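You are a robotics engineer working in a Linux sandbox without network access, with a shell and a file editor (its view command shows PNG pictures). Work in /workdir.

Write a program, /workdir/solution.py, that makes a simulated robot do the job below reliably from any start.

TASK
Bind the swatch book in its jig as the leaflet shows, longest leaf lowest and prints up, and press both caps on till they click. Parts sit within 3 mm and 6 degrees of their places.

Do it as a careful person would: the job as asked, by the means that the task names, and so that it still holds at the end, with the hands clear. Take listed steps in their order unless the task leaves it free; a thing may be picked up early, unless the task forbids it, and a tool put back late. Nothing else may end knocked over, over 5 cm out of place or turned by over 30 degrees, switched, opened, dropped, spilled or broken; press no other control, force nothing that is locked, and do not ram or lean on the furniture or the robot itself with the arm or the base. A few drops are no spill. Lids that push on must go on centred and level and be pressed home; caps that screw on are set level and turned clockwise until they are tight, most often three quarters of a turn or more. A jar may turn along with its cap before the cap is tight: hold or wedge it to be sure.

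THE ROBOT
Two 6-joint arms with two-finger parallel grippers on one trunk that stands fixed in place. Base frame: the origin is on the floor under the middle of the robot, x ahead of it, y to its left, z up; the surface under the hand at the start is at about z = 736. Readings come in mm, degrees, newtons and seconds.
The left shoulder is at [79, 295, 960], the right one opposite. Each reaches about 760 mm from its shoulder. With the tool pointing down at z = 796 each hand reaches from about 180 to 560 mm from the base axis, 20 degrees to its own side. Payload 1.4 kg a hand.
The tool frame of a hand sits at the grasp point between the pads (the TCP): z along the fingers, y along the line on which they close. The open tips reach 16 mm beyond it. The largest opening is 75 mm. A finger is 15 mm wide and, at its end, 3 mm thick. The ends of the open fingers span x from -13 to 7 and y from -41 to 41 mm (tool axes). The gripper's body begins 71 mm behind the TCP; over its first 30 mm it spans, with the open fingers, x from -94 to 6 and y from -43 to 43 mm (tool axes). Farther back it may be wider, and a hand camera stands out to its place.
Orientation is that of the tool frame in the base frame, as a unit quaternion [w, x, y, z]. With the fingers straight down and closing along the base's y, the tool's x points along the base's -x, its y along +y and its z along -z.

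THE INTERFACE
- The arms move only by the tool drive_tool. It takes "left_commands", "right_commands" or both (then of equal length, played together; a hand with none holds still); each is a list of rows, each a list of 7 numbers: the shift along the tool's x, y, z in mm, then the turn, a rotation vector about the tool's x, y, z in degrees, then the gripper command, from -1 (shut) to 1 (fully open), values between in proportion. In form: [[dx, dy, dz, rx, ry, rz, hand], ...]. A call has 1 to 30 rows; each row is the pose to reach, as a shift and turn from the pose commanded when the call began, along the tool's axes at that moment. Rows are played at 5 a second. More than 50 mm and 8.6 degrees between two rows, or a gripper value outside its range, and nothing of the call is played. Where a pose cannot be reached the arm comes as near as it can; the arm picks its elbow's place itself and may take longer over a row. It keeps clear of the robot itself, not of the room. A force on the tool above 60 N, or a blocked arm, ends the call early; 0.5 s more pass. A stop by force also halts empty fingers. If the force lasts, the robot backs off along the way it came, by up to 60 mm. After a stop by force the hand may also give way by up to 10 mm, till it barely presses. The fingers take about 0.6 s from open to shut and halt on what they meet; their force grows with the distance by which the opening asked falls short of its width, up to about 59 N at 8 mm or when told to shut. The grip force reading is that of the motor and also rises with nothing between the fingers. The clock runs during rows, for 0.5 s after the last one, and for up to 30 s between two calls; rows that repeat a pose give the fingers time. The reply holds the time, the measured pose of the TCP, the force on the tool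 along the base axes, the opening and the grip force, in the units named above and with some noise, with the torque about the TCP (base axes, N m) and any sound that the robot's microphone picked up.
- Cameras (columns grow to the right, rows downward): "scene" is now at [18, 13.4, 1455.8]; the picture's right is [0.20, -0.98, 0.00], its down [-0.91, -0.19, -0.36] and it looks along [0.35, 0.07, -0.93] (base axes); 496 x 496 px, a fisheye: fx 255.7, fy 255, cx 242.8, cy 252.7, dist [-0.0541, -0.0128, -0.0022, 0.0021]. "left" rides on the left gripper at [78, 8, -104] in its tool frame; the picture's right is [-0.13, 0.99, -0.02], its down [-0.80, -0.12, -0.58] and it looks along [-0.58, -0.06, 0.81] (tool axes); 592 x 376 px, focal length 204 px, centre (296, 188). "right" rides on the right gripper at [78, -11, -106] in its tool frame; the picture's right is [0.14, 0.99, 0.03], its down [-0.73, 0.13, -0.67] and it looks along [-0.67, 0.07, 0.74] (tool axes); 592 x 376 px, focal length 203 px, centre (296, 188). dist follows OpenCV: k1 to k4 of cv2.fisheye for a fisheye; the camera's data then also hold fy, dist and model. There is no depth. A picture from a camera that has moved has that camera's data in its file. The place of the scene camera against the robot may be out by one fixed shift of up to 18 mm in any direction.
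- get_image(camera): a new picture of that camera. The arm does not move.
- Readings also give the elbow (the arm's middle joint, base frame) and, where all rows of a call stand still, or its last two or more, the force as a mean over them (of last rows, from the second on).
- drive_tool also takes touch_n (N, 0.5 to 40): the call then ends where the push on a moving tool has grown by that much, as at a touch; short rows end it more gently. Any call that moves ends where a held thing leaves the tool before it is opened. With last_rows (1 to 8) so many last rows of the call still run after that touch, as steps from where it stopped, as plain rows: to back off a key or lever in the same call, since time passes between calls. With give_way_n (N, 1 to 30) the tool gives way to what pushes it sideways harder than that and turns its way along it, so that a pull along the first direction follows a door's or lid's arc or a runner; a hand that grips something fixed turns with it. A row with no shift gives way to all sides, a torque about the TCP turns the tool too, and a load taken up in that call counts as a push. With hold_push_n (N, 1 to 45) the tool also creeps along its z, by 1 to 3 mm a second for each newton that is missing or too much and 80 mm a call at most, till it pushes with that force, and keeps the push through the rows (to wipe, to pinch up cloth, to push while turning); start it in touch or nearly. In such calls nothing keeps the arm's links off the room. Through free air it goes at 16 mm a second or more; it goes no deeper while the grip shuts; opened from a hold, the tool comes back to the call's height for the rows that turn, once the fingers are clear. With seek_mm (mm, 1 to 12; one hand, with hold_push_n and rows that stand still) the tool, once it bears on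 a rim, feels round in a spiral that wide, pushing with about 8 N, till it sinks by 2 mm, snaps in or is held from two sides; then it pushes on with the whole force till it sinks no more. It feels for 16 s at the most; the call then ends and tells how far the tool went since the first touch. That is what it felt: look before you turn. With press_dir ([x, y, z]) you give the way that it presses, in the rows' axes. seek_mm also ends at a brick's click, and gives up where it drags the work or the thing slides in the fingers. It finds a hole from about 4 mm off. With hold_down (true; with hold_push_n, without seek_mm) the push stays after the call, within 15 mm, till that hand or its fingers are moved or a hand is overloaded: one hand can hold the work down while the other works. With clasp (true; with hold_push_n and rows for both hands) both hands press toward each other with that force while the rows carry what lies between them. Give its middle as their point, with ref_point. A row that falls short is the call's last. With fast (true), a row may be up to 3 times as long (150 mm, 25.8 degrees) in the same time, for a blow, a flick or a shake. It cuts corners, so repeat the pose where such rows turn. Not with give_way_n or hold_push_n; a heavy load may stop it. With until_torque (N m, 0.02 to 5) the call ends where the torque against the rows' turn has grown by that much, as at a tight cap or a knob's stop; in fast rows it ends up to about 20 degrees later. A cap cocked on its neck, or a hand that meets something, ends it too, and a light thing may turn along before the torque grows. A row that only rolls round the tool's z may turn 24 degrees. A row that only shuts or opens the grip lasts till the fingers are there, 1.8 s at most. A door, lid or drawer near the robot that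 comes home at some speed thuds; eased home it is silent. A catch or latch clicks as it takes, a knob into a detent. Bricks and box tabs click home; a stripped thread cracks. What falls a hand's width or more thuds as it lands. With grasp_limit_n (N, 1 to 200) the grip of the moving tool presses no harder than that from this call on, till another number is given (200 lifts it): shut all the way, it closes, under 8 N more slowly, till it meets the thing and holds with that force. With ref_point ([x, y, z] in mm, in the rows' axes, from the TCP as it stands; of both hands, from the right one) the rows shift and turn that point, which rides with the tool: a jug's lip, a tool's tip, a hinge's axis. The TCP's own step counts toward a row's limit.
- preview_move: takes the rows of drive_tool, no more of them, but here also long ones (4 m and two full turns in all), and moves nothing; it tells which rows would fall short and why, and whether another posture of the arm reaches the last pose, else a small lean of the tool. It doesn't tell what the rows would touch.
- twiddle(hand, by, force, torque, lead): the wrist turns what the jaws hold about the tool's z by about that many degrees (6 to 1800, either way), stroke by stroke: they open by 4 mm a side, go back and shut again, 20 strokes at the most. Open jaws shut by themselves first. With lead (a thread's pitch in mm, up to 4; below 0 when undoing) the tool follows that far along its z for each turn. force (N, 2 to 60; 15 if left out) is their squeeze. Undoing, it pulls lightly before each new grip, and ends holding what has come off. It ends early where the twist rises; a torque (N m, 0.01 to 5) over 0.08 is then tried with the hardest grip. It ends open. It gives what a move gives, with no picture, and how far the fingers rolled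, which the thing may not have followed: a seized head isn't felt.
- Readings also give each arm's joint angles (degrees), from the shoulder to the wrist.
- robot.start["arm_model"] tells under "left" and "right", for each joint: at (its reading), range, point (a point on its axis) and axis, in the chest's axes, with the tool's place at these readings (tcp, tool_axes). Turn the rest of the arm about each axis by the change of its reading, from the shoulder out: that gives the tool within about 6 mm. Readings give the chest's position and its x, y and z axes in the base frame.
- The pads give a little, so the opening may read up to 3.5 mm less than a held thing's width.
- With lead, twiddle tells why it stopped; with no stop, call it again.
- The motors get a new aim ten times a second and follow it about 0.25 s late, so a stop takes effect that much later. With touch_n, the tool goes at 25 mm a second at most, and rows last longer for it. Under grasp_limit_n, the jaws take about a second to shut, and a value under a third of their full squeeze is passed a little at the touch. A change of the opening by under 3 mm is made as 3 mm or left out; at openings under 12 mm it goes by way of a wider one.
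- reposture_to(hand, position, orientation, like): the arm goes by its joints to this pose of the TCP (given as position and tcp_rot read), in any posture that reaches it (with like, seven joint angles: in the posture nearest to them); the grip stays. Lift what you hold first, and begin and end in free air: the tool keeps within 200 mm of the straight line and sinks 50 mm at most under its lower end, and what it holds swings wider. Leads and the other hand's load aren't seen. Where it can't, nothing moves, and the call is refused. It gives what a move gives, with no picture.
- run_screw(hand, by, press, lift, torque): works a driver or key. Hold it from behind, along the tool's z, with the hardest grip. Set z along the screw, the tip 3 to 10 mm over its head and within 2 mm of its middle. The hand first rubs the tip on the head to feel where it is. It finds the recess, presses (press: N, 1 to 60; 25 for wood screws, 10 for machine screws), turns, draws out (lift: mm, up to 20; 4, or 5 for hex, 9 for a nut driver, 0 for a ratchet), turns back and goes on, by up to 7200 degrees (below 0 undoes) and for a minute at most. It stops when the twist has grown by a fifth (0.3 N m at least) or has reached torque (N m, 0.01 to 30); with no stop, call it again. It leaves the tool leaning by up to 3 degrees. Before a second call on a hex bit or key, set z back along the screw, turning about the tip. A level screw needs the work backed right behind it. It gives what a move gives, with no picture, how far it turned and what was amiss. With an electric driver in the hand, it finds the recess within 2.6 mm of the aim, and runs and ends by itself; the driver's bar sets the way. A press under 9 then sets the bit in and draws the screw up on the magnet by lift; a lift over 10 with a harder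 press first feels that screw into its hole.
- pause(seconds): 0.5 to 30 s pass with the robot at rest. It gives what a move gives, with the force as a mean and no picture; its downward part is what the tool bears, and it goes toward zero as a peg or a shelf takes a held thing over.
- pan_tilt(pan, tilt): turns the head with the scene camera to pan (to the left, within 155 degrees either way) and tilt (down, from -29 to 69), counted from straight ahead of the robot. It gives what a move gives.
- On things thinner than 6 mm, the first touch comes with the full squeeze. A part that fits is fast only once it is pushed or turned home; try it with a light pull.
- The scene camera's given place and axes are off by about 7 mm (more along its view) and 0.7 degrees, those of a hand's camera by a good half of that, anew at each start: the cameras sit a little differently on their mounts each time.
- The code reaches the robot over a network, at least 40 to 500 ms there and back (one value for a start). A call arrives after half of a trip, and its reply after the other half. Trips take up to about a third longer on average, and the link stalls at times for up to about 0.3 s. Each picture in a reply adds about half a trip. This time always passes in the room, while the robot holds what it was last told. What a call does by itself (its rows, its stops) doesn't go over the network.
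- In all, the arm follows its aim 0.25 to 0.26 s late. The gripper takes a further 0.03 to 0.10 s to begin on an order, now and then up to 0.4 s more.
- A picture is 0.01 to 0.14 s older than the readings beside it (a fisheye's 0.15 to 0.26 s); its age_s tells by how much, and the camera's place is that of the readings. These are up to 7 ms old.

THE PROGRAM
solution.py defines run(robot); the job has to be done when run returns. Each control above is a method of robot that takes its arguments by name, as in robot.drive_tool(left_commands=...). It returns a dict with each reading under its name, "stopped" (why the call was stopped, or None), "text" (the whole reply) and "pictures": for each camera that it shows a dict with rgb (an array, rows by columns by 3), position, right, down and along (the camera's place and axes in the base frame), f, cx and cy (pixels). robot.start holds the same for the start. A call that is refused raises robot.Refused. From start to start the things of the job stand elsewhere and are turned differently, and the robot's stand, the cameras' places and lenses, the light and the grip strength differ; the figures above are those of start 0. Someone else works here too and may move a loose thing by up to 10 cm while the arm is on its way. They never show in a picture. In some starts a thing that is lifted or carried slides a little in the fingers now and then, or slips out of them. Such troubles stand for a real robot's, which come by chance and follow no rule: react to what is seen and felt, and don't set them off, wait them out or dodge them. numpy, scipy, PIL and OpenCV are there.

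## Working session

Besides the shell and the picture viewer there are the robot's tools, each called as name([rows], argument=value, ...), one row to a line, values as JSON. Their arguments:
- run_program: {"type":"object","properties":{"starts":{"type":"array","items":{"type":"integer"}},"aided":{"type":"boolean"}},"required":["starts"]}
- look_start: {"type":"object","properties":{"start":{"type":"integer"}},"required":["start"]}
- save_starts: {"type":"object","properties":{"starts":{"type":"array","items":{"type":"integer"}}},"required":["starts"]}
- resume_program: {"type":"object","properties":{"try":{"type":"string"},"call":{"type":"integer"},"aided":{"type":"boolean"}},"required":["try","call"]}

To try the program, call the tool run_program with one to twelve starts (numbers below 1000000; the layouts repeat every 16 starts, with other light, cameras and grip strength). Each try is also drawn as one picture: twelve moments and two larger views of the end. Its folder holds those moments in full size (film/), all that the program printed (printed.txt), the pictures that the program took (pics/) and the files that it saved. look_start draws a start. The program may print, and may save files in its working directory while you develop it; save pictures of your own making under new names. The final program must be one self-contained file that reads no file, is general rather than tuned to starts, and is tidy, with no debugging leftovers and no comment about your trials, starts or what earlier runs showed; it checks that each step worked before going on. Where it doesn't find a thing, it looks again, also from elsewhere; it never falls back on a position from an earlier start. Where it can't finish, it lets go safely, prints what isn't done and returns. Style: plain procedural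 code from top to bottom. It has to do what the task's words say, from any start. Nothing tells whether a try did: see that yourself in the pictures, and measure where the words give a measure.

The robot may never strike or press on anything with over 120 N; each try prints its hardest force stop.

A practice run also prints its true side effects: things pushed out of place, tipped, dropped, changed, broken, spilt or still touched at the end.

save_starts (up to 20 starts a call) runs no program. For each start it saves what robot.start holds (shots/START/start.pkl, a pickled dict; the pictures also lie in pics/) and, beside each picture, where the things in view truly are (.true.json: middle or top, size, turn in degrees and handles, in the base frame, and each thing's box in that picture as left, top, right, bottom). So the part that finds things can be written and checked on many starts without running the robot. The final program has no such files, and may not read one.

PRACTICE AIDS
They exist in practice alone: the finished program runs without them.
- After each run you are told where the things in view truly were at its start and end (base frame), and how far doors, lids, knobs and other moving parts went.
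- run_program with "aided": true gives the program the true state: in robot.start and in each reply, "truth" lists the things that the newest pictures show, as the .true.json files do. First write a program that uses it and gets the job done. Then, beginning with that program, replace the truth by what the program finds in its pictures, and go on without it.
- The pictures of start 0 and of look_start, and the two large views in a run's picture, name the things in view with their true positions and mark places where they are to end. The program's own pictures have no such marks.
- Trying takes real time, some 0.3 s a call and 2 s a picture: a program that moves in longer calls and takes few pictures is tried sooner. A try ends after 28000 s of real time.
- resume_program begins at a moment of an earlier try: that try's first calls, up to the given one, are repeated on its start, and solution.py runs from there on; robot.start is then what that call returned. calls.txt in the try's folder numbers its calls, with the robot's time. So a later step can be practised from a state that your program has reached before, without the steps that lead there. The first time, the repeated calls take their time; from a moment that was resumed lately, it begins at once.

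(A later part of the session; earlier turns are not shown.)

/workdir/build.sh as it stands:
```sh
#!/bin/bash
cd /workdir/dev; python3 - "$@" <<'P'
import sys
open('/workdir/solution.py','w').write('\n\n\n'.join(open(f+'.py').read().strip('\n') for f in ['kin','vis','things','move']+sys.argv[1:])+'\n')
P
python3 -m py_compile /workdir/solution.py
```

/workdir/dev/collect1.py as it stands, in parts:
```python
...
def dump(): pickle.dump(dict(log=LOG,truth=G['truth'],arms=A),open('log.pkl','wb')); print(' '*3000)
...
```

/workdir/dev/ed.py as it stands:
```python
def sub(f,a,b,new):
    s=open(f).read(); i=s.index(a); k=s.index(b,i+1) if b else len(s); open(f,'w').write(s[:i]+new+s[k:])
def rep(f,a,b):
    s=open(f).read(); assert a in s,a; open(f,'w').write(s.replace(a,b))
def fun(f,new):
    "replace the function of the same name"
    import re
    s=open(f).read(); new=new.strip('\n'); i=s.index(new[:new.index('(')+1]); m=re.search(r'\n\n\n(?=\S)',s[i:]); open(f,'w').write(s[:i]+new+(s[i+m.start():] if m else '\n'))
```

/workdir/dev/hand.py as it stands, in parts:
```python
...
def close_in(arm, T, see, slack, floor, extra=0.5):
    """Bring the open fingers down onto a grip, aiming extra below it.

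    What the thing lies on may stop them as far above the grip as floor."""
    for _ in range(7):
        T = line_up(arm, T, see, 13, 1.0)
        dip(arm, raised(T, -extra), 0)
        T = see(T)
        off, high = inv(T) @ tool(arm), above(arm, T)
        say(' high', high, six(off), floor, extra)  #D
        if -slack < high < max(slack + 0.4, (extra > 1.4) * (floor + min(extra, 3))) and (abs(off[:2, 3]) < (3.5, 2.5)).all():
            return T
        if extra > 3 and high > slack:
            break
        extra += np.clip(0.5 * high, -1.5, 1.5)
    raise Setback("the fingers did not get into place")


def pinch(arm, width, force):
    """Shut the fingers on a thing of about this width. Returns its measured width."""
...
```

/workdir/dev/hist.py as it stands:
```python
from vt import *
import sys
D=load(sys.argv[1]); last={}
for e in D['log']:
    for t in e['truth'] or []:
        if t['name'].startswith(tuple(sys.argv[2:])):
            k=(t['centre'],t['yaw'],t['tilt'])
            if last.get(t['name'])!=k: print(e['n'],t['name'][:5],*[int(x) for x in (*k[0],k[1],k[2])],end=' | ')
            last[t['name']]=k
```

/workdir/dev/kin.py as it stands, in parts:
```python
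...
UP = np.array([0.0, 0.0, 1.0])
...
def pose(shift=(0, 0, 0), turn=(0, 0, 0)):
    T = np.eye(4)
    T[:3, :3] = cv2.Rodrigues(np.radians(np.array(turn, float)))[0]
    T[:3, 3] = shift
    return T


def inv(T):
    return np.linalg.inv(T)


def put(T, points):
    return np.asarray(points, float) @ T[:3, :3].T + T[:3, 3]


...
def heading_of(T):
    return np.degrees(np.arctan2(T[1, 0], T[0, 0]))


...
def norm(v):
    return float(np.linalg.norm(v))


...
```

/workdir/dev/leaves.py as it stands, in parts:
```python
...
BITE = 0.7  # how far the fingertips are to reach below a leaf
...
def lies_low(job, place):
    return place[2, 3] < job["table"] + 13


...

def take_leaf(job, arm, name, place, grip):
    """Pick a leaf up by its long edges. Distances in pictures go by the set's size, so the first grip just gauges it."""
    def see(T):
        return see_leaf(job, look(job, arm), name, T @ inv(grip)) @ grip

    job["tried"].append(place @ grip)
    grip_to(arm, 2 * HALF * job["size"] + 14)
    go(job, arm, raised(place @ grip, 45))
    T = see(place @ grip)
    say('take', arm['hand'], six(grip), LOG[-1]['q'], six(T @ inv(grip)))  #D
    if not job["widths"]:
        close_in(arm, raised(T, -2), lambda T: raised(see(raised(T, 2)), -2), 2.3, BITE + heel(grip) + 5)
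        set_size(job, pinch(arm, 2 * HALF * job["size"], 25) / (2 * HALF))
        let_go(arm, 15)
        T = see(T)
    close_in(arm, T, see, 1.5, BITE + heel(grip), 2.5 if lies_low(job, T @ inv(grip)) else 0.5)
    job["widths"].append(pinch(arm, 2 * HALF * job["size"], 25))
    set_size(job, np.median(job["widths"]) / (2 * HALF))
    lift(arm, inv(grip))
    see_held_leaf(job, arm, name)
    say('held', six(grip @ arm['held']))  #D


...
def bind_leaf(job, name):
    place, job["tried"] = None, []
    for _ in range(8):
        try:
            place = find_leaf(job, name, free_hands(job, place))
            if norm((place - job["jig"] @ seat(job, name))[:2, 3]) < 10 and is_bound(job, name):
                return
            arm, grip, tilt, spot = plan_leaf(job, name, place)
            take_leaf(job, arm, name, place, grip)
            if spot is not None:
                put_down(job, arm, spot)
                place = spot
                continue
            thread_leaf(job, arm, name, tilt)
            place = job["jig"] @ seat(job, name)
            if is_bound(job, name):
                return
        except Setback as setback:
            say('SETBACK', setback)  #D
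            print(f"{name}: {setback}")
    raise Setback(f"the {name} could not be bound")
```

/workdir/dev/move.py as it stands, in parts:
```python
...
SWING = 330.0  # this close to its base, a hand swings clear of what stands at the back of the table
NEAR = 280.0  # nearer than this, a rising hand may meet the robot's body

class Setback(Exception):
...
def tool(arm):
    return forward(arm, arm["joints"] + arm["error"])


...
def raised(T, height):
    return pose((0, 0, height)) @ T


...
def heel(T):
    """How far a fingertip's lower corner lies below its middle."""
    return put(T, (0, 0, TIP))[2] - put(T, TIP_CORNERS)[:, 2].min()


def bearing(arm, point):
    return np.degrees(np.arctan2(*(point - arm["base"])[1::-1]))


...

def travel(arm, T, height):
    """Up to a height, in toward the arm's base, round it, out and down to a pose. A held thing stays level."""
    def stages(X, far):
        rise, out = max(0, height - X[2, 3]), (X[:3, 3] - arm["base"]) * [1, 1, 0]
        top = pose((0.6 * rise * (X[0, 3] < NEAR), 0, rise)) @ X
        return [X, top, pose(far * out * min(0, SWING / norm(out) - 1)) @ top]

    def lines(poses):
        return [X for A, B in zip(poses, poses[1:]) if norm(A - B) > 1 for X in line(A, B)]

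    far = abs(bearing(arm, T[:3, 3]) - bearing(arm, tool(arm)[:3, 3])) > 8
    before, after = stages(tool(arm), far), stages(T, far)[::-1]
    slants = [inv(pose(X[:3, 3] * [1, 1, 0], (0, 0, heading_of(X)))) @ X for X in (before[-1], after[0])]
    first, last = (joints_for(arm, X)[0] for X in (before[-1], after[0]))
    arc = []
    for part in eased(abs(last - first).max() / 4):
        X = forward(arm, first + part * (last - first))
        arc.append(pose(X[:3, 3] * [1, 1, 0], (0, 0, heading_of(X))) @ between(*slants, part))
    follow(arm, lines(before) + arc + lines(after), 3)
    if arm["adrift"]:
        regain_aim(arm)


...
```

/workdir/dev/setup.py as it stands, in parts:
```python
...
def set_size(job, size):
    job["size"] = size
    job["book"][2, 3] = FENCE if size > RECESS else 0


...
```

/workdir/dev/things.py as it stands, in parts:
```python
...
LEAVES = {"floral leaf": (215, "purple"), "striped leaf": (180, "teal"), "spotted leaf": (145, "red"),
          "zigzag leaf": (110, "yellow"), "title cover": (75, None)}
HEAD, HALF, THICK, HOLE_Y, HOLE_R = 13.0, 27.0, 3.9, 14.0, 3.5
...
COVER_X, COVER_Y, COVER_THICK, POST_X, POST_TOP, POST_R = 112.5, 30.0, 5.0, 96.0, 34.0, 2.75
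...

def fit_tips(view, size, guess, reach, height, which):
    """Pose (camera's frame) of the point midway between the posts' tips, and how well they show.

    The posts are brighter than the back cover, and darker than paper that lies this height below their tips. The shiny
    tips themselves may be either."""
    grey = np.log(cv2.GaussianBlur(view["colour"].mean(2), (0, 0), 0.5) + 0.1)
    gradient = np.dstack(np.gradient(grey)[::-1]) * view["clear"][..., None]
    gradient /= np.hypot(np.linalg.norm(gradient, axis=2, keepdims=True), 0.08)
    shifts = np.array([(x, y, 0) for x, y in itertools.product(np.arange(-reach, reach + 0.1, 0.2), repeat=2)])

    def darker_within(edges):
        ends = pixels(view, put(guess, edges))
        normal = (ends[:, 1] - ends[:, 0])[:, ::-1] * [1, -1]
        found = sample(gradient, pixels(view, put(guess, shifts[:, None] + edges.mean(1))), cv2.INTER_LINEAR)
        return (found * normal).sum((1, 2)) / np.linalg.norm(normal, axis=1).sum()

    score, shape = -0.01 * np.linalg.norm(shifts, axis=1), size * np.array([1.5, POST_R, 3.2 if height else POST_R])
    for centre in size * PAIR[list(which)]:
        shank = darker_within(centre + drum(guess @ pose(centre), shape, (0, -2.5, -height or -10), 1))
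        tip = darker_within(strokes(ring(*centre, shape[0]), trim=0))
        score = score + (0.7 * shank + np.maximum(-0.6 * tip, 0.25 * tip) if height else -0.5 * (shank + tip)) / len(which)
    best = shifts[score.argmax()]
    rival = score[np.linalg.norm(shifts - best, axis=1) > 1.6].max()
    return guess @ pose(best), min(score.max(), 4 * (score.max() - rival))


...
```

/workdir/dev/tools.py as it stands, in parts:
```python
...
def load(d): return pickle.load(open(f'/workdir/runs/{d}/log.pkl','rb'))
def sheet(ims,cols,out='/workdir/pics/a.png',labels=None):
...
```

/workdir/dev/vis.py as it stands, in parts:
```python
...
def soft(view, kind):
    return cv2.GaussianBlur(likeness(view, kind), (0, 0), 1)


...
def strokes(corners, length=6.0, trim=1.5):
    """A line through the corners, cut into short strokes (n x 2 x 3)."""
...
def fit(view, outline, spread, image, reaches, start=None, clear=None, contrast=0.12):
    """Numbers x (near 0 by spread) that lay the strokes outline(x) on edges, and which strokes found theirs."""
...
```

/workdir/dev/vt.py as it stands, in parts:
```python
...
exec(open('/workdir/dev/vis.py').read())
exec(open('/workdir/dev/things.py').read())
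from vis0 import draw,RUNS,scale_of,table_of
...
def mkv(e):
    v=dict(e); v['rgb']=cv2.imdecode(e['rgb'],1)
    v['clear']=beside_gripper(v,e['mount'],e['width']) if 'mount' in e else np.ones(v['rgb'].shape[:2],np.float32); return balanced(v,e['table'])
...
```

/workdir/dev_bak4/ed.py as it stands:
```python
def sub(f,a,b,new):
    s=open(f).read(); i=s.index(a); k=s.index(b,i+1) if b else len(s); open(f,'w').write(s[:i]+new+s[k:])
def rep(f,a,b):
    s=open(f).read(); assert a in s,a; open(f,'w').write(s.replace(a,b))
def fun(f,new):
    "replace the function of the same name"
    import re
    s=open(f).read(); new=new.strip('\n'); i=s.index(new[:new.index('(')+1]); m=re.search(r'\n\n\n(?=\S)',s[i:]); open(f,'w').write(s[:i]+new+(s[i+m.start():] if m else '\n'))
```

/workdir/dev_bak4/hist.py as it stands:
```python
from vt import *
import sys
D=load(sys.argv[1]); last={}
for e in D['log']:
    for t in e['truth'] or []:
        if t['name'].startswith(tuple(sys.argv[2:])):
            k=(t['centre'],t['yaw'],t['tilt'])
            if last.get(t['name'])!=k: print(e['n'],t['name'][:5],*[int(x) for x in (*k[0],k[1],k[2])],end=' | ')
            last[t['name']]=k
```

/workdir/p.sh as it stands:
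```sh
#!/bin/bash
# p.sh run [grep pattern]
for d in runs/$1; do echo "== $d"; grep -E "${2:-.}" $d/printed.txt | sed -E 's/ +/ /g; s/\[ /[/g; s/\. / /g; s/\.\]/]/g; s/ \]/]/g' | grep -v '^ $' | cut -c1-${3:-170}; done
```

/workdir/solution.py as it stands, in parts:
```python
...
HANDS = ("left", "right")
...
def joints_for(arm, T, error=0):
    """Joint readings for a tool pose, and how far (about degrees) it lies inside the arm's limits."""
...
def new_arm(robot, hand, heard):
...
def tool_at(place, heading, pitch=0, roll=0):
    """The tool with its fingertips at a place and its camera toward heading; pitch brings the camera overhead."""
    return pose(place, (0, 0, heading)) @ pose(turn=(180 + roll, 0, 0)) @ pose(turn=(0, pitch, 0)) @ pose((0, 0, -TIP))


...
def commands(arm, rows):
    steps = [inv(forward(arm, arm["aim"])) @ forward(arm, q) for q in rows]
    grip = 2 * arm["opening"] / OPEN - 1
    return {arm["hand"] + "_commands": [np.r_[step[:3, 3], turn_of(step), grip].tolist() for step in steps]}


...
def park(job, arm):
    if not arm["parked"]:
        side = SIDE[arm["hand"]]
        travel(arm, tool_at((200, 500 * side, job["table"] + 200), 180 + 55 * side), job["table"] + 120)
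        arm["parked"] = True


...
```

run_program(starts=[1602,1615,1609,1610,1614,1600], aided=true)

```text
start 1602: the program ran to its end; ended at 482 s after 348 calls; force stops 0; side effects: none; picture: runs/032_start1602/film.png
truly, at the start (base frame, mm): floral swatch leaf middle [289.0, 464.0, 757.0], turned -73.0 degrees; striped swatch leaf middle [372.0, -198.0, 759.0], turned 75.0 degrees; spotted swatch leaf middle [376.0, 493.0, 754.0], turned -72.0 degrees; zigzag swatch leaf middle [202.0, 438.0, 750.0], turned -75.0 degrees; title cover middle [465.0, -223.0, 759.0], turned 68.0 degrees; post cap middle [443.0, 72.0, 744.0], turned -15.0 degrees; post cap middle [281.0, 13.0, 744.0], turned 123.0 degrees; long leaf rest middle [346.0, 455.0, 746.0], turned -108.0 degrees; short leaf rest middle [417.0, -210.0, 747.0], turned -105.0 degrees; back cover middle [371.0, 123.0, 760.0], turned -83.0 degrees
truly, at the end (base frame, mm): floral swatch leaf middle [370.0, 125.0, 750.0], turned -84.0 degrees; striped swatch leaf middle [365.0, 143.0, 754.0], turned -85.0 degrees; spotted swatch leaf middle [367.0, 160.0, 758.0], turned -83.0 degrees; zigzag swatch leaf middle [195.0, 439.0, 741.0], turned -67.0 degrees; title cover middle [465.0, -223.0, 759.0], turned 68.0 degrees; long leaf rest middle [350.0, 456.0, 746.0], turned -110.0 degrees; short leaf rest middle [417.0, -210.0, 747.0], turned -105.0 degrees; back cover middle [371.0, 123.0, 760.0], turned -83.0 degrees

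start 1615: the program ran to its end; ended at 996 s after 508 calls; force stops 0; side effects: none; picture: runs/032_start1615/film.png
truly, at the start (base frame, mm): floral swatch leaf middle [529.0, 156.0, 757.0], turned -70.0 degrees; striped swatch leaf middle [421.0, -378.0, 757.0], turned 73.0 degrees; spotted swatch leaf middle [613.0, 187.0, 757.0], turned -70.0 degrees; zigzag swatch leaf middle [444.0, 126.0, 757.0], turned -70.0 degrees; title cover middle [510.0, -408.0, 757.0], turned -108.0 degrees; post cap middle [389.0, -105.0, 741.0], turned -170.0 degrees; short leaf rest middle [465.0, -391.0, 744.0], turned -107.0 degrees; long leaf rest middle [529.0, 156.0, 744.0], turned -70.0 degrees
truly, at the end (base frame, mm): floral swatch leaf middle [533.0, -105.0, 751.0], turned -93.0 degrees; striped swatch leaf middle [533.0, -87.0, 755.0], turned -93.0 degrees; spotted swatch leaf middle [534.0, -69.0, 760.0], turned -93.0 degrees; zigzag swatch leaf middle [444.0, 125.0, 757.0], turned -70.0 degrees; title cover middle [510.0, -408.0, 757.0], turned -108.0 degrees; post cap middle [598.0, -326.0, 741.0], turned -83.0 degrees; post cap middle [389.0, -105.0, 741.0], turned -170.0 degrees; short leaf rest middle [465.0, -391.0, 744.0], turned -107.0 degrees

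start 1609: the program ran to its end; ended at 1262 s after 633 calls; force stops 0; side effects: none; picture: runs/032_start1609/film.png
truly, at the start (base frame, mm): floral swatch leaf middle [360.0, 281.0, 754.0], turned -57.0 degrees; striped swatch leaf middle [311.0, -235.0, 751.0], turned 85.0 degrees; spotted swatch leaf middle [430.0, 328.0, 754.0], turned -57.0 degrees; zigzag swatch leaf middle [290.0, 235.0, 754.0], turned -57.0 degrees; title cover middle [400.0, -227.0, 751.0], turned 83.0 degrees; post cap middle [373.0, -375.0, 738.0], turned -60.0 degrees; post cap middle [324.0, -109.0, 738.0], turned 158.0 degrees; long leaf rest middle [360.0, 281.0, 741.0], turned -57.0 degrees; back cover middle [402.0, 30.0, 754.0], turned -85.0 degrees; short leaf rest middle [360.0, -219.0, 740.0], turned -103.0 degrees; leaflet middle [694.0, 113.0, 855.0], turned -76.0 degrees
truly, at the end (base frame, mm): floral swatch leaf middle [402.0, 32.0, 744.0], turned -85.0 degrees; striped swatch leaf middle [400.0, 50.0, 748.0], turned -85.0 degrees; spotted swatch leaf middle [398.0, 67.0, 752.0], turned -85.0 degrees; zigzag swatch leaf middle [398.0, 84.0, 756.0], turned -85.0 degrees; title cover middle [396.0, 102.0, 760.0], turned -85.0 degrees; post cap middle [408.0, 128.0, 770.0], turned -125.0 degrees; post cap middle [380.0, 125.0, 770.0], turned 87.0 degrees; long leaf rest middle [360.0, 281.0, 741.0], turned -57.0 degrees; short leaf rest middle [360.0, -219.0, 740.0], turned -103.0 degrees

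start 1610: the program ran to its end; ended at 1026 s after 533 calls; force stops 0; side effects: none; picture: runs/032_start1610/film.png
truly, at the start (base frame, mm): floral swatch leaf middle [404.0, 260.0, 763.0], turned -105.0 degrees; striped swatch leaf middle [267.0, -261.0, 760.0], turned 75.0 degrees; spotted swatch leaf middle [489.0, 237.0, 763.0], turned -105.0 degrees; zigzag swatch leaf middle [315.0, 298.0, 763.0], turned -115.0 degrees; title cover middle [357.0, -260.0, 760.0], turned 86.0 degrees; post cap middle [446.0, -360.0, 747.0], turned -155.0 degrees; post cap middle [528.0, -385.0, 747.0], turned 172.0 degrees; short leaf rest middle [312.0, -248.0, 749.0], turned -106.0 degrees; back cover middle [386.0, -25.0, 763.0], turned -96.0 degrees; long leaf rest middle [404.0, 260.0, 750.0], turned -105.0 degrees; leaflet middle [683.0, 15.0, 878.0], turned -104.0 degrees
truly, at the end (base frame, mm): floral swatch leaf middle [385.0, -22.0, 753.0], turned -97.0 degrees; striped swatch leaf middle [388.0, -5.0, 757.0], turned -96.0 degrees; spotted swatch leaf middle [389.0, 13.0, 761.0], turned -97.0 degrees; zigzag swatch leaf middle [391.0, 30.0, 765.0], turned -97.0 degrees; title cover middle [393.0, 47.0, 769.0], turned -97.0 degrees; post cap middle [410.0, 70.0, 778.0], turned 146.0 degrees; post cap middle [382.0, 73.0, 778.0], turned -125.0 degrees; short leaf rest middle [305.0, -260.0, 749.0], turned -104.0 degrees; long leaf rest middle [406.0, 259.0, 750.0], turned -105.0 degrees

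start 1614: the program ran to its end; ended at 1220 s after 661 calls; force stops 0; side effects: none; picture: runs/032_start1614/film.png
truly, at the start (base frame, mm): floral swatch leaf middle [455.0, 244.0, 760.0], turned -62.0 degrees; striped swatch leaf middle [386.0, -241.0, 760.0], turned 82.0 degrees; spotted swatch leaf middle [539.0, 289.0, 760.0], turned -62.0 degrees; zigzag swatch leaf middle [371.0, 199.0, 760.0], turned -62.0 degrees; title cover middle [471.0, -255.0, 760.0], turned -99.0 degrees; post cap middle [304.0, -202.0, 744.0], turned 29.0 degrees; post cap middle [412.0, 95.0, 744.0], turned -7.0 degrees; long leaf rest middle [455.0, 244.0, 748.0], turned -62.0 degrees; back cover middle [475.0, -11.0, 765.0], turned -93.0 degrees; short leaf rest middle [430.0, -247.0, 747.0], turned -98.0 degrees
truly, at the end (base frame, mm): floral swatch leaf middle [475.0, -8.0, 754.0], turned -93.0 degrees; striped swatch leaf middle [476.0, 11.0, 759.0], turned -93.0 degrees; spotted swatch leaf middle [477.0, 30.0, 763.0], turned -93.0 degrees; zigzag swatch leaf middle [478.0, 48.0, 767.0], turned -93.0 degrees; title cover middle [479.0, 67.0, 771.0], turned -93.0 degrees; post cap middle [465.0, 94.0, 782.0], turned -175.0 degrees; post cap middle [495.0, 92.0, 782.0], turned -101.0 degrees; long leaf rest middle [454.0, 245.0, 748.0], turned -61.0 degrees; short leaf rest middle [430.0, -247.0, 747.0], turned -98.0 degrees

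start 1600: the program ran to its end; ended at 1097 s after 721 calls; force stops 0; side effects: none; picture: runs/032_start1600/film.png
truly, at the start (base frame, mm): floral swatch leaf middle [366.0, 336.0, 757.0], turned -69.0 degrees; striped swatch leaf middle [312.0, -208.0, 758.0], turned 80.0 degrees; spotted swatch leaf middle [452.0, 369.0, 753.0], turned -70.0 degrees; zigzag swatch leaf middle [281.0, 303.0, 741.0], turned -69.0 degrees; title cover middle [419.0, -199.0, 758.0], turned 99.0 degrees; post cap middle [290.0, -21.0, 744.0], turned -54.0 degrees; post cap middle [566.0, -248.0, 744.0], turned 26.0 degrees; back cover middle [381.0, 73.0, 764.0], turned -93.0 degrees; short leaf rest middle [377.0, -206.0, 746.0], turned -83.0 degrees; long leaf rest middle [405.0, 381.0, 745.0], turned -20.0 degrees
truly, at the end (base frame, mm): floral swatch leaf middle [381.0, 76.0, 754.0], turned -93.0 degrees; striped swatch leaf middle [382.0, 95.0, 758.0], turned -93.0 degrees; spotted swatch leaf middle [383.0, 114.0, 762.0], turned -93.0 degrees; zigzag swatch leaf middle [384.0, 133.0, 766.0], turned -93.0 degrees; title cover middle [385.0, 152.0, 771.0], turned -94.0 degrees; post cap middle [371.0, 180.0, 781.0], turned -23.0 degrees; post cap middle [401.0, 178.0, 781.0], turned 52.0 degrees; long leaf rest middle [389.0, 383.0, 745.0], turned -16.0 degrees; short leaf rest middle [377.0, -206.0, 746.0], turned -83.0 degrees
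```

```bash
cd /workdir/dev; python3 -W ignore score.py '032*'
```

```text
032_start1600 L0 BOUND  #718 setbacks [('52', 'the arm fell short'), ('72', 'the arm fell short'), ('86', 'the arm fell short')]  dips 7 picks 20/14 
     -0.6,-0.9,0 -0.4,-1.0,0 -0.3,-1.0,0 -0.1,-1.0,0 0.0,-1.0,-1 caps [7.0, 7.0] moved {'long ': 16, 'short': 0, 'back ': 2}
032_start1602 L2 FAIL  #345 setbacks [('331', 'the arm fell short'), ('333', 'the arm fell short'), ('335', 'the arm fell short'), ('337', 'the arm fell short'), ('339', 'the arm fell short'), ('341', 'the arm fell short')]  dips 3 picks 7/5 
     0.6,0.7,-1 1.4,3.5,-2 0.3,-0.5,0 280.4,136.2,16 -427.2,-51.1,151 caps [-26.0, -26.0] moved {'long ': 4, 'short': 0, 'back ': 0}
032_start1609 L9 BOUND  #630 setbacks [('433', 'the arm fell short')]  dips 7 picks 11/10 
     0.5,-0.2,0 1.0,0.2,0 0.5,0.8,0 -0.1,-0.7,0 0.4,-0.3,0 caps [6.0, 6.0] moved {'long ': 0, 'short': 0, 'back ': 0}
032_start1610 L10 BOUND  #530 setbacks []  dips 7 picks 14/10 
     0.5,0.2,-1 0.2,-1.0,0 0.7,-0.1,-1 0.3,-0.3,-1 -0.1,-0.5,-1 caps [6.0, 6.0] moved {'short': 13, 'long ': 2, 'back ': 1}
032_start1614 L14 BOUND  #657 setbacks [('354', 'not where it was expec'), ('522', 'not where it was expec')]  dips 8 picks 16/10 
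     -0.6,0.1,0 -0.1,0.0,0 0.4,0.0,0 -0.1,-0.0,0 0.4,-0.0,0 caps [6.0, 6.0] moved {'long ': 1, 'short': 0, 'back ': 2}
032_start1615 L15 FAIL  #502 setbacks [('336', 'not where it was expec'), ('356', 'the fingers did not ge'), ('379', 'the fingers did not ge'), ('406', 'the fingers did not ge'), ('430', 'the fingers did not ge'), ('452', 'the fingers did not ge')]  dips 4 picks 19/6 
     1.4,-0.8,0 0.6,0.1,0 -0.1,0.0,0 170.1,100.1,23 -377.5,6.3,-15 caps [-31.0] moved {'short': 0, 'back ': 2, 'long ': 0}
```

```bash
cd /workdir; ./p.sh '032_start160[029]' 'REPLY|found|CHECK' 400 | sed 's/hand out of reach, approached as far as the arm can//' | grep -B2 -E 'short by|==' | cut -c1-170 | head -40;  ./p.sh 032_start1615 . 130 | awk -F'[# ]' '$2>=300 && $2<=380' | head -60
```

```text
== runs/032_start1600
#29 CHECKPOINT floral leaf
#36 found floral leaf 0.976 [321.5 433.9 762 0.5 -0.5 111]
#52 REPLY ["left : row 1 (row 1: the arm can't take that pose from this posture; short by 0.0 mm and 4.0 degrees)"]
#56 found floral leaf 0.939 [326.8 436.3 761.6 2.2 -0.8 109.5]
#72 REPLY ["left : row 1 (row 1: the arm can't take that pose from this posture; short by 0.0 mm and 4.0 degrees)"]
#76 found floral leaf 0.959 [333.2 438.5 761.4 2 -1.2 108.2]
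#86 REPLY ["left : row 1 (row 1: the arm can't take that pose from this posture; short by 0.0 mm and 3.0 degrees)"]
--
#590 found cap 1 [281.5 68.3 740.2 -0.1 0 0]
#706 REPLY ['heard: snap']
== runs/032_start1602
--
#236 CHECKPOINT zigzag leaf
#242 found zigzag leaf 1 [165.4 490.1 751.4 -0.9 -3.1 114.5]
#331 REPLY ["left : row 17 (row 17: the arm would meet the robot's body; short by 5.0 mm and 1.0 degrees)"]
#333 REPLY ["left : row 19 (row 19: the arm would meet the robot's body; short by 4.0 mm and 3.0 degrees)"]
#335 REPLY ["left : row 2 (row 2: the arm would meet the robot's body; short by 4.0 mm and 3.0 degrees)"]
#337 REPLY ["left : row 2 (row 2: the arm would meet the robot's body; short by 5.0 mm and 3.0 degrees)"]
#339 REPLY ["left : row 2 (row 2: the arm would meet the robot's body; short by 4.0 mm and 3.0 degrees)"]
#341 REPLY ["left : row 2 (row 2: the arm would meet the robot's body; short by 4.0 mm and 3.0 degrees)"]
#343 REPLY ["left : row 2 (row 2: the arm would meet the robot's body; short by 5.0 mm and 3.0 degrees)"]
#345 REPLY ["left : row 2 (row 2: the arm would meet the robot's body; short by 4.0 mm and 3.0 degrees)"]
== runs/032_start1609
--
#392 CHECKPOINT 0
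#399 found cap 1 [321.1 -105 739.6 0 0 -0]
#433 REPLY ["left : row 13 (row 13: the arm would meet the robot's body; short by 17.0 mm and 5.0 degrees)"]
#303 hover [-11.1 3.9 -13 -1.3 -0.3 1.2] taps 2 elbow 44
#304 hover [-10.5 5.6 -13.1 -1.7 -0 1.2] taps 0 elbow 45
#306 high 2.44 [-1.6 0.3 -2 -0.5 0.6 0.6] 4.2 0.5
#310 hover [-7.1 3.1 -12.6 -1 -0.3 0.3] taps 1 elbow 44
#312 high 5.47 [-3.5 1.4 -4.2 -0.4 -0.4 0.2] 4.2 1.72
#316 hover [-6.2 2.1 -11.4 -0.9 -0.2 0.5] taps 1 elbow 45
#318 high 4.72 [-2.4 0.3 -4 -0.6 -0.3 0.4] 4.2 3.22
#319 width 57.1 58
#321 held [-1.6 0.5 2.5 -0.2 -0.1 0.9]
#333 found spotted leaf 0.785 [404.2 -146.7 735 0.1 -0.3 99.4]
#336 leaf quality 0.112
#336 SETBACK not where it was expected
#338 found spotted leaf 0.8 [366.2 -184.5 737.4 0 0.5 95.4]
#341 take right [-41.4 0 10.8 179.8 0 7.9] 0.819 [367.2 -185.1 737.3 -0.1 -0.2 96.2]
#347 hover [-4.7 8.8 -11.8 -1.9 0.4 0.4] taps 3 elbow 124
#348 hover [0.3 10 -13.4 -2.3 1.4 -0.2] taps 0 elbow 124
#350 high 2.94 [-1.1 2.9 -2.9 -0.1 1.9 0.2] 1.57 2.5
#354 hover [-1.6 8.4 -10.6 -2.7 -0.4 -0.3] taps 1 elbow 125
#356 high 3.42 [-0.8 3.4 -3.4 -1.3 0.1 -0.2] 1.57 3.97
#356 SETBACK the fingers did not get into place
#358 found spotted leaf 0.833 [366.8 -185.7 736.2 0.3 0.2 96.2]
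#361 take right [-51.4 0 10.8 179.8 0 7.9] 0.86 [366.6 -183 737.1 0.5 0.2 96.7]
#367 hover [-2.9 9 -10.6 -2.2 -0.2 0.1] taps 3 elbow 123
#369 hover [1 8.9 -11.9 -1.9 1 0] taps 1 elbow 123
#371 high 3.17 [-0.3 3.3 -3.1 0.4 2 0.5] 1.57 2.5
#376 hover [-3 6.7 -10 -1.9 -0.4 -0] taps 2 elbow 125
#377 hover [0.4 9 -11.5 -2.7 -0.1 -0.3] taps 0 elbow 125
#379 high 3.46 [-0.4 3.2 -3.4 -1.1 0.6 0.1] 1.57 4
#379 SETBACK the fingers did not get into place
```

```bash
cd /workdir; ./p.sh 032_start1600 . 130 | awk -F'[# ]' '$2>=36 && $2<=56' | cut -c1-120; cat > dev/exp8.py <<'E'
def run(robot):
    L,R=[new_arm(robot,h,[]) for h in HANDS]; job=dict(table=738)
    park(job,L); park(job,R)
    for x in 240,280,320:
      for pitch in -30,0,30:
        out=[]
        for y in -100,20,150,300,450:
            s=''
            for h in range(0,360,30):
                T=tool_at((0,0,0),h,pitch); T[:3,3]=x,y,823; q,room=joints_for(L,T)
                if abs(q[5])>118: s+='_'; continue
                if room<0: s+='r'; continue
                t=robot.preview_move(**commands(L,[q]))['text']; s+='X' if 'no clear posture' in t else 'o'
            out.append(s)
        print(x,pitch,*out)
    print(' '*3000)
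E
./build.sh exp8; sed -i '/#D$/d' solution.py
```

```text
#36 found floral leaf 0.976 [321.5 433.9 762 0.5 -0.5 111]
#40 take left [-42.7 0 10.6 179.3 0 15.7] 0.948 [320.4 434.9 760.8 0.4 -0.4 111.5]
#43 hover [-0.1 7.7 -11.8 -2 -1 -0.2] taps 0 elbow 125
#45 high 3.49 [0.4 1.7 -3.5 -0.3 -0.4 0.1] 7.44 0.5
#48 hover [-0.5 5.9 -9.1 -2.1 -0.5 -0.6] taps 0 elbow 125
#50 high 3.18 [-0.4 1.7 -3.3 -0.9 -0.4 -0.2] 7.44 2
#51 width 57.7 58.2
#52 REPLY ["left hand out of reach, approached as far as the arm can: row 1 (row 1: the arm can't take that pose from th
#52 SETBACK the arm fell short
#56 found floral leaf 0.939 [326.8 436.3 761.6 2.2 -0.8 109.5]
```

run_program(starts=[2], aided=true)

```text
start 2: the program ran to its end; ended at 121 s after 332 calls; force stops 0; side effects: none; picture: runs/033_start2/film.png
truly, at the start (base frame, mm): floral swatch leaf middle [289.0, 464.0, 757.0], turned -73.0 degrees; striped swatch leaf middle [372.0, -198.0, 759.0], turned 75.0 degrees; spotted swatch leaf middle [375.0, 490.0, 754.0], turned -72.0 degrees; zigzag swatch leaf middle [202.0, 438.0, 750.0], turned -75.0 degrees; title cover middle [465.0, -223.0, 759.0], turned 68.0 degrees; post cap middle [443.0, 72.0, 744.0], turned -15.0 degrees; post cap middle [281.0, 13.0, 744.0], turned 123.0 degrees; long leaf rest middle [346.0, 455.0, 746.0], turned -108.0 degrees; short leaf rest middle [417.0, -210.0, 747.0], turned -105.0 degrees; back cover middle [371.0, 123.0, 760.0], turned -83.0 degrees
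truly, at the end (base frame, mm): floral swatch leaf middle [289.0, 464.0, 757.0], turned -73.0 degrees; striped swatch leaf middle [372.0, -198.0, 759.0], turned 75.0 degrees; spotted swatch leaf middle [375.0, 490.0, 754.0], turned -72.0 degrees; zigzag swatch leaf middle [202.0, 438.0, 750.0], turned -75.0 degrees; title cover middle [465.0, -223.0, 759.0], turned 68.0 degrees; post cap middle [443.0, 72.0, 744.0], turned -15.0 degrees; post cap middle [281.0, 13.0, 744.0], turned 123.0 degrees; long leaf rest middle [346.0, 455.0, 746.0], turned -108.0 degrees; short leaf rest middle [417.0, -210.0, 747.0], turned -105.0 degrees
```

```bash
cd /workdir; ./p.sh '033*'
```

```text
== runs/033_start2
240 -30 _ooooooo____ _ooooooo____ __oorrooo___ ___orrrrro__ ____ooorroo_
240 0 oooooooo____ ooooooooo___ _oooooooo___ __rooooooor_ ____oooooooo
240 30 XXrrrrroo___ XXXoroooo___ rXXoooooor__ _rrooooooorr r__roooooooX
280 -30 _ooooooo____ _ooooooo____ __ooooooo___ ___oorrroo__ ____ooooooo_
280 0 ooooooooo___ _oooooooo___ _ooooooooo__ __ooooooooo_ ___ooooooooo
280 30 XXrrrrroo___ XXoorrooo___ _Xoooooooo__ __ooooooooo_ ___ooooooooo
320 -30 _ooooooo____ _oooooooo___ __ooooooo___ ___ooooooo__ ____ooooooo_
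320 0 _oooooooo___ _oooooooo___ _ooooooooo__ __ooooooooo_ ___ooooooooo
320 30 oorrrrroo___ _oorrrooo___ _ooooooooo__ __ooooooooo_ ___ooooooooo
```

```bash
cd /workdir; ./p.sh 032_start1600 . 130 | awk -F'[# ]' '$2>=56 && $2<=125' | grep -v hover | cut -c1-100; sed -n '50,55p' runs/032_start1600/calls.txt; cd dev; python3 -W ignore - <<'P'
from tools import *
D=load('032_start1600')
for e in D['log']:
    if 36<=e['n']<=110 and 'joints' in e: print(e['n'],e['joints'].round(1),e['width'])
print(D['job']['arms'][0]['error'])
P
python3 -W ignore hist.py 032_start1600 floral long | cut -c1-900; grep -l "take that pose" ../runs/*/printed.txt
```

```text
#56 found floral leaf 0.939 [326.8 436.3 761.6 2.2 -0.8 109.5]
#60 take left [-32.7 0 10.5 179.3 0 15.7] 0.957 [327.6 437.1 760.3 0.6 -0.1 109.7]
#65 high 4.49 [0.8 1.4 -4.4 -0.2 -0.7 0.1] 7.44 0.5
#70 high 3.86 [0.3 1.8 -3.8 -0.9 0.1 -0.3] 7.44 2
#71 width 57.7 58.5
#72 REPLY ["left hand out of reach, approached as far as the arm can: row 1 (row 1: the arm can't ta
#72 SETBACK the arm fell short
#76 found floral leaf 0.959 [333.2 438.5 761.4 2 -1.2 108.2]
#79 take left [-42.7 0 10.5 179.3 0 15.7] 0.959 [334.4 439.1 760.2 0.7 -0.4 108.3]
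#84 high 2.65 [0.3 1.1 -2.6 -0.7 -0.1 0.1] 7.44 0.5
#85 width 58 58.5
#86 REPLY ["left hand out of reach, approached as far as the arm can: row 1 (row 1: the arm can't ta
#86 SETBACK the arm fell short
#89 found floral leaf 0.988 [337.6 439.2 759.6 0.9 -0.5 106.5]
#92 take left [-32.7 0 10.5 179.3 0 15.7] 1 [338.1 440.5 759.3 0.5 -0.5 106.8]
#97 high -2.87 [-1.2 -0.3 2.7 0.1 -0.2 0.7] 7.44 0.5
#102 high -2.04 [-0.3 0.1 2 0.1 0.1 0.1] 7.44 -0.935
#103 width 57.7 58.9
#112 high -2.09 [0.5 -1.2 2.2 0.8 -0.2 0.2] 2.44 0.5
#118 high -0.166 [0.1 -0.1 0.2 -0.6 0.1 -0.1] 2.44 -0.546
#119 width 57.7 58.5
#121 held [-0.5 0.4 1.6 -0.3 0.1 0.5]
#124 tips [103.69 -0.14] 0.774 True
50 121.9 s get_image
51 124.3 s drive_tool
52 126.5 s drive_tool
53 126.6 s preview_move
54 130.6 s drive_tool
55 131.4 s reposture_to
36 [  3.6  15.6 116.7  50.9 -14.   72.1] 75.1
40 [  4.3  21.4 122.2  37.8 -10.   74. ] 71.9
43 [  4.6  26.4 125.   27.5  -9.9  74.1] 71.9
45 [  4.7  28.  125.4  27.1  -9.8  74.3] 71.9
48 [  4.4  26.6 125.7  26.6 -10.2  73.6] 71.9
50 [  4.4  27.9 125.9  26.2 -10.1  73.8] 71.9
56 [  3.4  13.1 116.7  50.2 -14.3  73. ] 72.8
60 [  5.8  22.5 121.6  37.9 -11.4  77.2] 72.8
63 [  6.6  26.8 124.6  27.2 -10.1  77.8] 72.8
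65 [  6.6  28.3 124.9  26.9 -10.2  77.9] 72.8
68 [  6.1  27.2 125.   26.3 -11.   77. ] 72.8
70 [  6.1  28.3 125.4  25.8 -11.   77.2] 72.8
76 [  3.9  13.7 116.6  49.1 -14.1  75. ] 72.8
79 [  4.2  23.2 120.7  37.7 -11.5  76.7] 72.8
82 [  4.7  28.  123.1  27.3 -10.5  77.2] 72.8
84 [  4.7  29.6 123.4  27.  -10.5  77.4] 72.8
89 [  4.2  14.8 115.4  49.4 -14.3  76.9] 72.8
92 [  6.2  22.6 121.4  36.3 -10.8  80.6] 72.8
95 [  6.6  27.5 123.8  26.4 -10.4  80.9] 72.8
97 [  6.6  30.1 124.3  25.7 -10.4  81.1] 72.8
100 [  6.6  27.5 124.1  26.2 -10.7  80.3] 72.8
102 [  6.6  29.9 124.5  25.4 -10.7  80.5] 72.8
106 [  6.7  22.2 122.5  34.7 -10.6  80.5] 72.8
109 [  6.8  26.4 124.1  27.1 -10.5  81.3] 72.8
[ 0.41 -0.32  0.24  1.95 -0.07 -0.81]
4 flora 366 336 757 -69 0 | 4 long  405 381 745 -20 0 | 56 flora 371 337 757 -71 0 | 56 long  404 381 745 -20 0 | 76 flora 375 339 757 -72 0 | 76 long  402 381 745 -20 0 | 89 flora 376 339 757 -74 0 | 89 long  397 381 745 -18 0 | 97 flora 375 339 757 -73 0 | 97 long  396 382 745 -18 0 | 102 flora 375 340 757 -73 0 | 102 long  395 382 745 -18 0 | 106 flora 375 339 757 -74 0 | 106 long  390 382 745 -16 0 | 121 flora 372 339 785 -74 0 | 124 flora 378 54 802 -94 1 | 127 flora 382 75 793 -94 1 | 132 flora 384 74 793 -93 2 | 136 flora 383 74 793 -93 1 | 138 flora 380 77 779 -93 0 | 140 flora 379 77 760 -93 0 | 145 flora 381 76 754 -93 0 | 254 flora 382 76 754 -93 0 | 256 flora 381 77 754 -93 0 | 278 long  389 382 745 -16 0 | 284 long  389 383 745 -16 0 | 310 flora 381 76 754 -93 0 | 434 flora 381 77 754 -93 0 | 437 flora 381 76 754 -93 0 | 
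../runs/003_start2/printed.txt
../runs/032_start1600/printed.txt
```

```bash
cd /workdir/dev; python3 - <<'P'
from ed import *
sub('move.py','def travel(','    def lines(poses):','''def way_out(arm, T, height, swings):
    """Poses that lead from T up to a height, and to where the hand is free to turn or to swing round the arm's base."""
    rise, out = max(0, height - T[2, 3]), (T[:3, 3] - arm["base"]) * [1, 1, 0]
    spare = min(T[0, 3] - NEAR, put(T, -arm["tool"])[0] + 75 - NEAR) - 40 * arm["adrift"]
    top = pose((np.clip(-spare, 0, 0.6 * rise), 0, rise)) @ T
    if spare < 0:
        return [T, top, pose((-spare * (T[2, 3] < height + 110), 0, rise)) @ T]
    return [T, top, pose(-swings * out * np.clip(1 - SWING / norm(out), 0, spare / out[0])) @ top]


def travel(arm, T, height):
    """Up to a height, round the arm's base, and down to a pose. A held thing stays level."""
''')
rep('move.py','''    far = abs(bearing(arm, T[:3, 3]) - bearing(arm, tool(arm)[:3, 3])) > 8
    before, after = stages(tool(arm), far), stages(T, far)[::-1]''','''    swings = abs(bearing(arm, T[:3, 3]) - bearing(arm, tool(arm)[:3, 3])) > 8
    before, after = way_out(arm, tool(arm), height, swings), way_out(arm, T, height, swings)[::-1]''')
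rep('move.py','pose(-swings * out *','pose(-out * swings *')
rep('move.py','nearer than this, a rising hand may meet','nearer than this, a rising or turning hand may meet')
rep('hand.py','(3.5, 2.5)','(4, 3.5)')
rep('leaves.py','''    job["tried"].append(place @ grip)
''','''    job["tried"].append(place @ grip)
    floor, extra = BITE + heel(grip), 0.5
    if lies_low(job, place):
        grip, floor, extra = raised(grip, floor), 0.5, 2.5
''')
rep('leaves.py','''2.3, BITE + heel(grip) + 5)
        set_size(job, pinch(arm, 2 * HALF * job["size"], 25) / (2 * HALF))
''','''2.3, floor + 5)
        gauge(job, arm)
''')
rep('leaves.py','''1.5, BITE + heel(grip), 2.5 if lies_low(job, T @ inv(grip)) else 0.5)
    job["widths"].append(pinch(arm, 2 * HALF * job["size"], 25))
    set_size(job, np.median(job["widths"]) / (2 * HALF))
''','''1.5, floor, extra)
    gauge(job, arm)
''')
rep('leaves.py','def take_leaf(','''def gauge(job, arm):
    """Pinch a leaf, whose width tells the size of the set."""
    job["widths"].append(pinch(arm, 2 * HALF * job["size"], 25))
    set_size(job, np.median(job["widths"]) / (2 * HALF))


def take_leaf(''')
rep('leaves.py','''    place, job["tried"] = None, []
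    for _ in range(8):''','''    place, job["tried"] = None, []
    for _ in range(10):''')
P
cd ..; ./p.sh '032*' 'high|held |found' 100 | grep -B3 'held \[' | grep -E 'high|held' | awk '/high/{h=$3" "$(NF-1)" "$NF} /held/{print h,"|",$5}' | sort -k3n | tr '\n' ';'; ./p.sh 032_start1614 . 120 | awk -F'[# ]' '($2>=345 && $2<=360)||($2>=505 && $2<=530)' | grep -v hover; cd dev; python3 -W ignore hist.py 032_start1610 short;  python3 -W ignore hist.py 032_start1602 strip
```

```text
1.16 2.44 -1.26 | 0.4;-0.471 1.31 -1 | 0.5;-1.11 2.44 -1 | 1.8;-0.48 2.44 -0.569 | 0.8;-0.0892 2.44 -0.561 | 0.1;-0.707 2.44 -0.559 | 0.3;0.282 2.44 -0.558 | 0.1;-0.166 2.44 -0.546 | 1.6;0.297 1.31 -0.526 | 0.2;-0.214 2.44 -0.476 | 1;-0.627 3.66 0.5 | 0.7;-0.864 2.44 0.5 | 0.6;-1.1 2.44 0.5 | 0.9;-1.18 2.44 0.5 | 2.6;0.236 2.44 0.5 | -0.9;0.895 2.44 0.5 | -1.2;0.965 2.44 0.5 | -0.5;1.03 2.44 0.5 | -0.9;1.22 2.44 0.5 | 1.2;2.6 4.93 1.54 | -3.5;-0.152 1.92 1.62 | 3;-0.281 2.44 2 | -1.6;3.37 2.44 2 | -3.6;-0.00221 1.57 2.5 | 1.2;-0.661 1.57 2.5 | 1;0.904 1.31 2.5 | -0.3;0.905 1.31 2.5 | -1;1.26 1.57 2.5 | -1.6;1.35 1.57 2.5 | -0.5;1.45 1.57 2.5 | -1.8;1.48 1.57 2.5 | -0.5;2.12 1.57 2.5 | -1.2;2.58 2.44 2.5 | -2;3.23 1.31 2.5 | -2.1;4.42 3.29 2.5 | -3.5;4.72 4.2 3.22 | 2.5;3.11 1.57 3.9 | -2.7;#348 found title cover 1 [352.1 19 744.5 0.2 0.4 102.9]
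#354 leaf quality 0.266
#354 SETBACK not where it was expected
#359 found title cover 1 [349.6 20.7 743.8 0.1 0.7 103.2]
#505 REPLY ['heard: snap']
#505 press 32 [-3.6, 0.4, 28.9]
#506 pressed [1.8 0.6 -1.7 0.1 0.6 0.3]
#512 on post 0.955 [0.6 0.1 -0.4 -0 0 0]
#512 CHECKPOINT 1
#516 scene caps [(0.98, array([408., 98])), (0.92, array([484., 102])), (0.45, array([496., -92])), (0.38, array([448., 
#519 found cap 1 [395 96.5 740.5 -0 -0 -0]
#519 plan left [399.1 96.5 761.7 -0 -165 -0] [486 91.8 811.3 -148.4 -85.7 -19.5] True
#522 cap quality 0
#522 SETBACK not where it was expected
#524 found cap 0 [421.8 78.3 750.1 -0.1 0.1 -0]
#527 scene caps [(0.97, array([330., 124])), (0.92, array([484., 102])), (0.44, array([496., -92])), (0.4, array([448., 
4 short 312 -248 749 -106 0 | 155 short 309 -251 749 -105 0 | 160 short 306 -256 749 -104 0 | 163 short 306 -260 749 -104 0 | 341 short 305 -260 749 -104 0 | 4 strip 372 -198 759 75 0 | 126 strip 370 -199 788 75 0 | 134 strip 264 -71 739 -68 0 | 171 strip 261 -71 762 -68 0 | 174 strip 369 121 797 -84 2 | 177 strip 370 141 784 -83 1 | 180 strip 372 141 784 -83 1 | 183 strip 371 141 784 -83 1 | 185 strip 368 143 771 -83 2 | 187 strip 368 143 756 -84 1 | 191 strip 368 143 754 -84 0 | 236 strip 365 143 754 -85 0 | 
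```

```bash
cd /workdir/dev; cat > t_insp.py <<'E'
from vt import *
def views(pat):
    out=[]
    for d in sorted(glob.glob('/workdir/runs/'+pat+'/log.pkl')):
        r=d.split('/')[-2]; D=load(r); last={}
        for e in D['log']:
            for t in e['truth'] or []: last[t['name']]=t
            if 'inspect' in e.get('said',[]): out.append((r,mkv(e),D['job'],dict(last)))
    return out
if __name__=='__main__':
    V=views('02[89]*')+views('032*'); pickle.dump(V,open('/tmp/insp.pkl','wb'))
    sheet([v['rgb'][:,120:470] for r,v,j,t in V],4,labels=[r for r,*_ in V])
E
python3 -W ignore t_insp.py
```

```text
(no output)
```

View /workdir/pics/a.png

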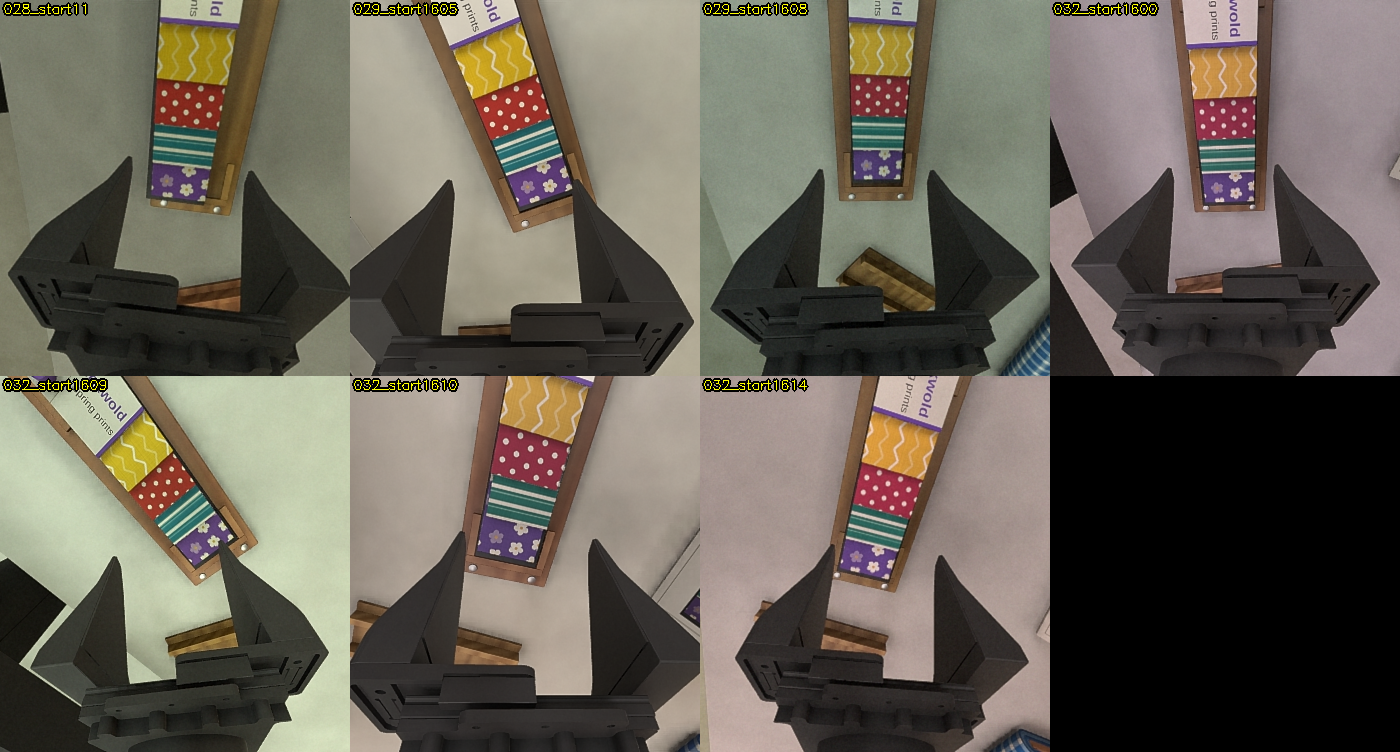

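```bash
cd /workdir/dev; python3 - <<'P'
import json,glob
d=json.load(open(glob.glob('/workdir/shots/11/pics/*scene*.true.json')[0])); d=d if isinstance(d,list) else d['things']
print({k for t in d for k in t}); print([t['name'] for t in d])
from ed import *
rep('things.py','def fit_tips(','''def fit_skew(view, T, near, far, half, image):
    """By how many degrees a strip is turned about the origin of T (camera's frame), from a stretch of its long edges."""
    edges = np.concatenate([strokes([(-far, half, 0), (-near, half, 0)], 9), strokes([(-near, -half, 0), (-far, -half, 0)], 9)])
    return fit(view, lambda x: put(T @ pose(turn=x[0] * UP), edges), np.array([4.0]), image, (11, 6, 3, 2))[0][0]


def fit_tips(''')
P
cat > t_skew.py <<'E'
from vt import *
def seat(job, name): return raised(job["book"], job["size"] * (COVER_THICK + THICK * (1 + list(LEAVES).index(name))))
for r,v,job,t in pickle.load(open('/tmp/insp.pkl','rb')):
    s=job['size']; out=[]
    for d in 0,2.5,-2.5:
        R=pose(turn=(0,0,d))
        c=[fit_skew(v,v['jig']@raised(job['book'],COVER_THICK*s*k)@R,a,b,s*COVER_Y,-soft(v,'wood'))+d for a,b,k in((100,165,.7),(172*s,207*s,1))]
        o=[fit_skew(v,v['jig']@seat(job,n)@R,s*(L-HEAD-31),s*(L-HEAD),s*HALF,soft(v,col))+d for n,(L,col) in list(LEAVES.items())[:4]]
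        out.append(np.round(c+o,1))
    print(r,*out,'home',np.round(job['home'],1),heading_of(job['book']).round(1))
E
python3 -W ignore t_skew.py
```

```text
{'centre', 'name', 'tilt', 'yaw', 'size', 'box', 'foot_top_z'}
['floral swatch leaf', 'striped swatch leaf', 'spotted swatch leaf', 'zigzag swatch leaf', 'title cover', 'post cap', 'post cap', 'short leaf rest', 'long leaf rest']
028_start11 [-1.9 -2.1 -1.5 -1.4 -1.2 -0.3] [-1.9  2.   4.9  2.5 -1.2 -0.3] [-1.9 -2.1 -1.5 -1.4 -1.2 -0.3] home [92.8 -7.9 -5.5] 1.6
029_start1605 [-0.3  0.  -0.3 -0.1 -0.7 -0.3] [-0.3  0.  -0.3 -0.1 -0.7 -0.3] [-0.3  0.  -1.9 -0.1 -0.6 -0.4] home [94.9 -0.2 -0. ] 0.1
029_start1608 [ 0.2  0.3  0.1 -0.1 -1.  -0. ] [ 0.2  0.3  0.1 -0.1 -1.  -0. ] [ 0.2  0.3  0.1 -0.1 -1.  -0. ] home [92.2 -0.2 -0.2] 0.1
032_start1600 [-0.2 -0.1 -0.   0.2 -0.5  0.5] [-0.2 -0.1 -0.   0.2 -0.5  0.5] [-0.2 -0.1 -0.   0.2 -0.5  0.5] home [103.3  -0.3  -0.1] 0.3
032_start1609 [-0.3 -0.1 -0.1 -0.3 -0.8 -0.3] [-0.3 -0.1 -0.1 -0.3 -0.8 -0.2] [-0.3 -0.1 -0.1 -0.3 -0.8 -0.2] home [96.4 -0.2 -0.1] -0.0
032_start1610 [-0.  -0.1 -0.5  0.3 -0.8 -0.6] [-0.  -0.1 -0.5  0.3 -0.8 -0.6] [-0.  -0.1 -0.5  0.3 -0.9 -0.6] home [96.1 -0.2 -0. ] 0.1
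032_start1614 [ 0.3 -0.2 -0.1 -0.1 -0.4  0.4] [ 0.3 -0.2 -0.1 -0.1 -0.4  0.3] [ 0.3 -0.2 -0.1 -0.1 -0.4  0.3] home [102.   -0.1   0.1] 0.4
```

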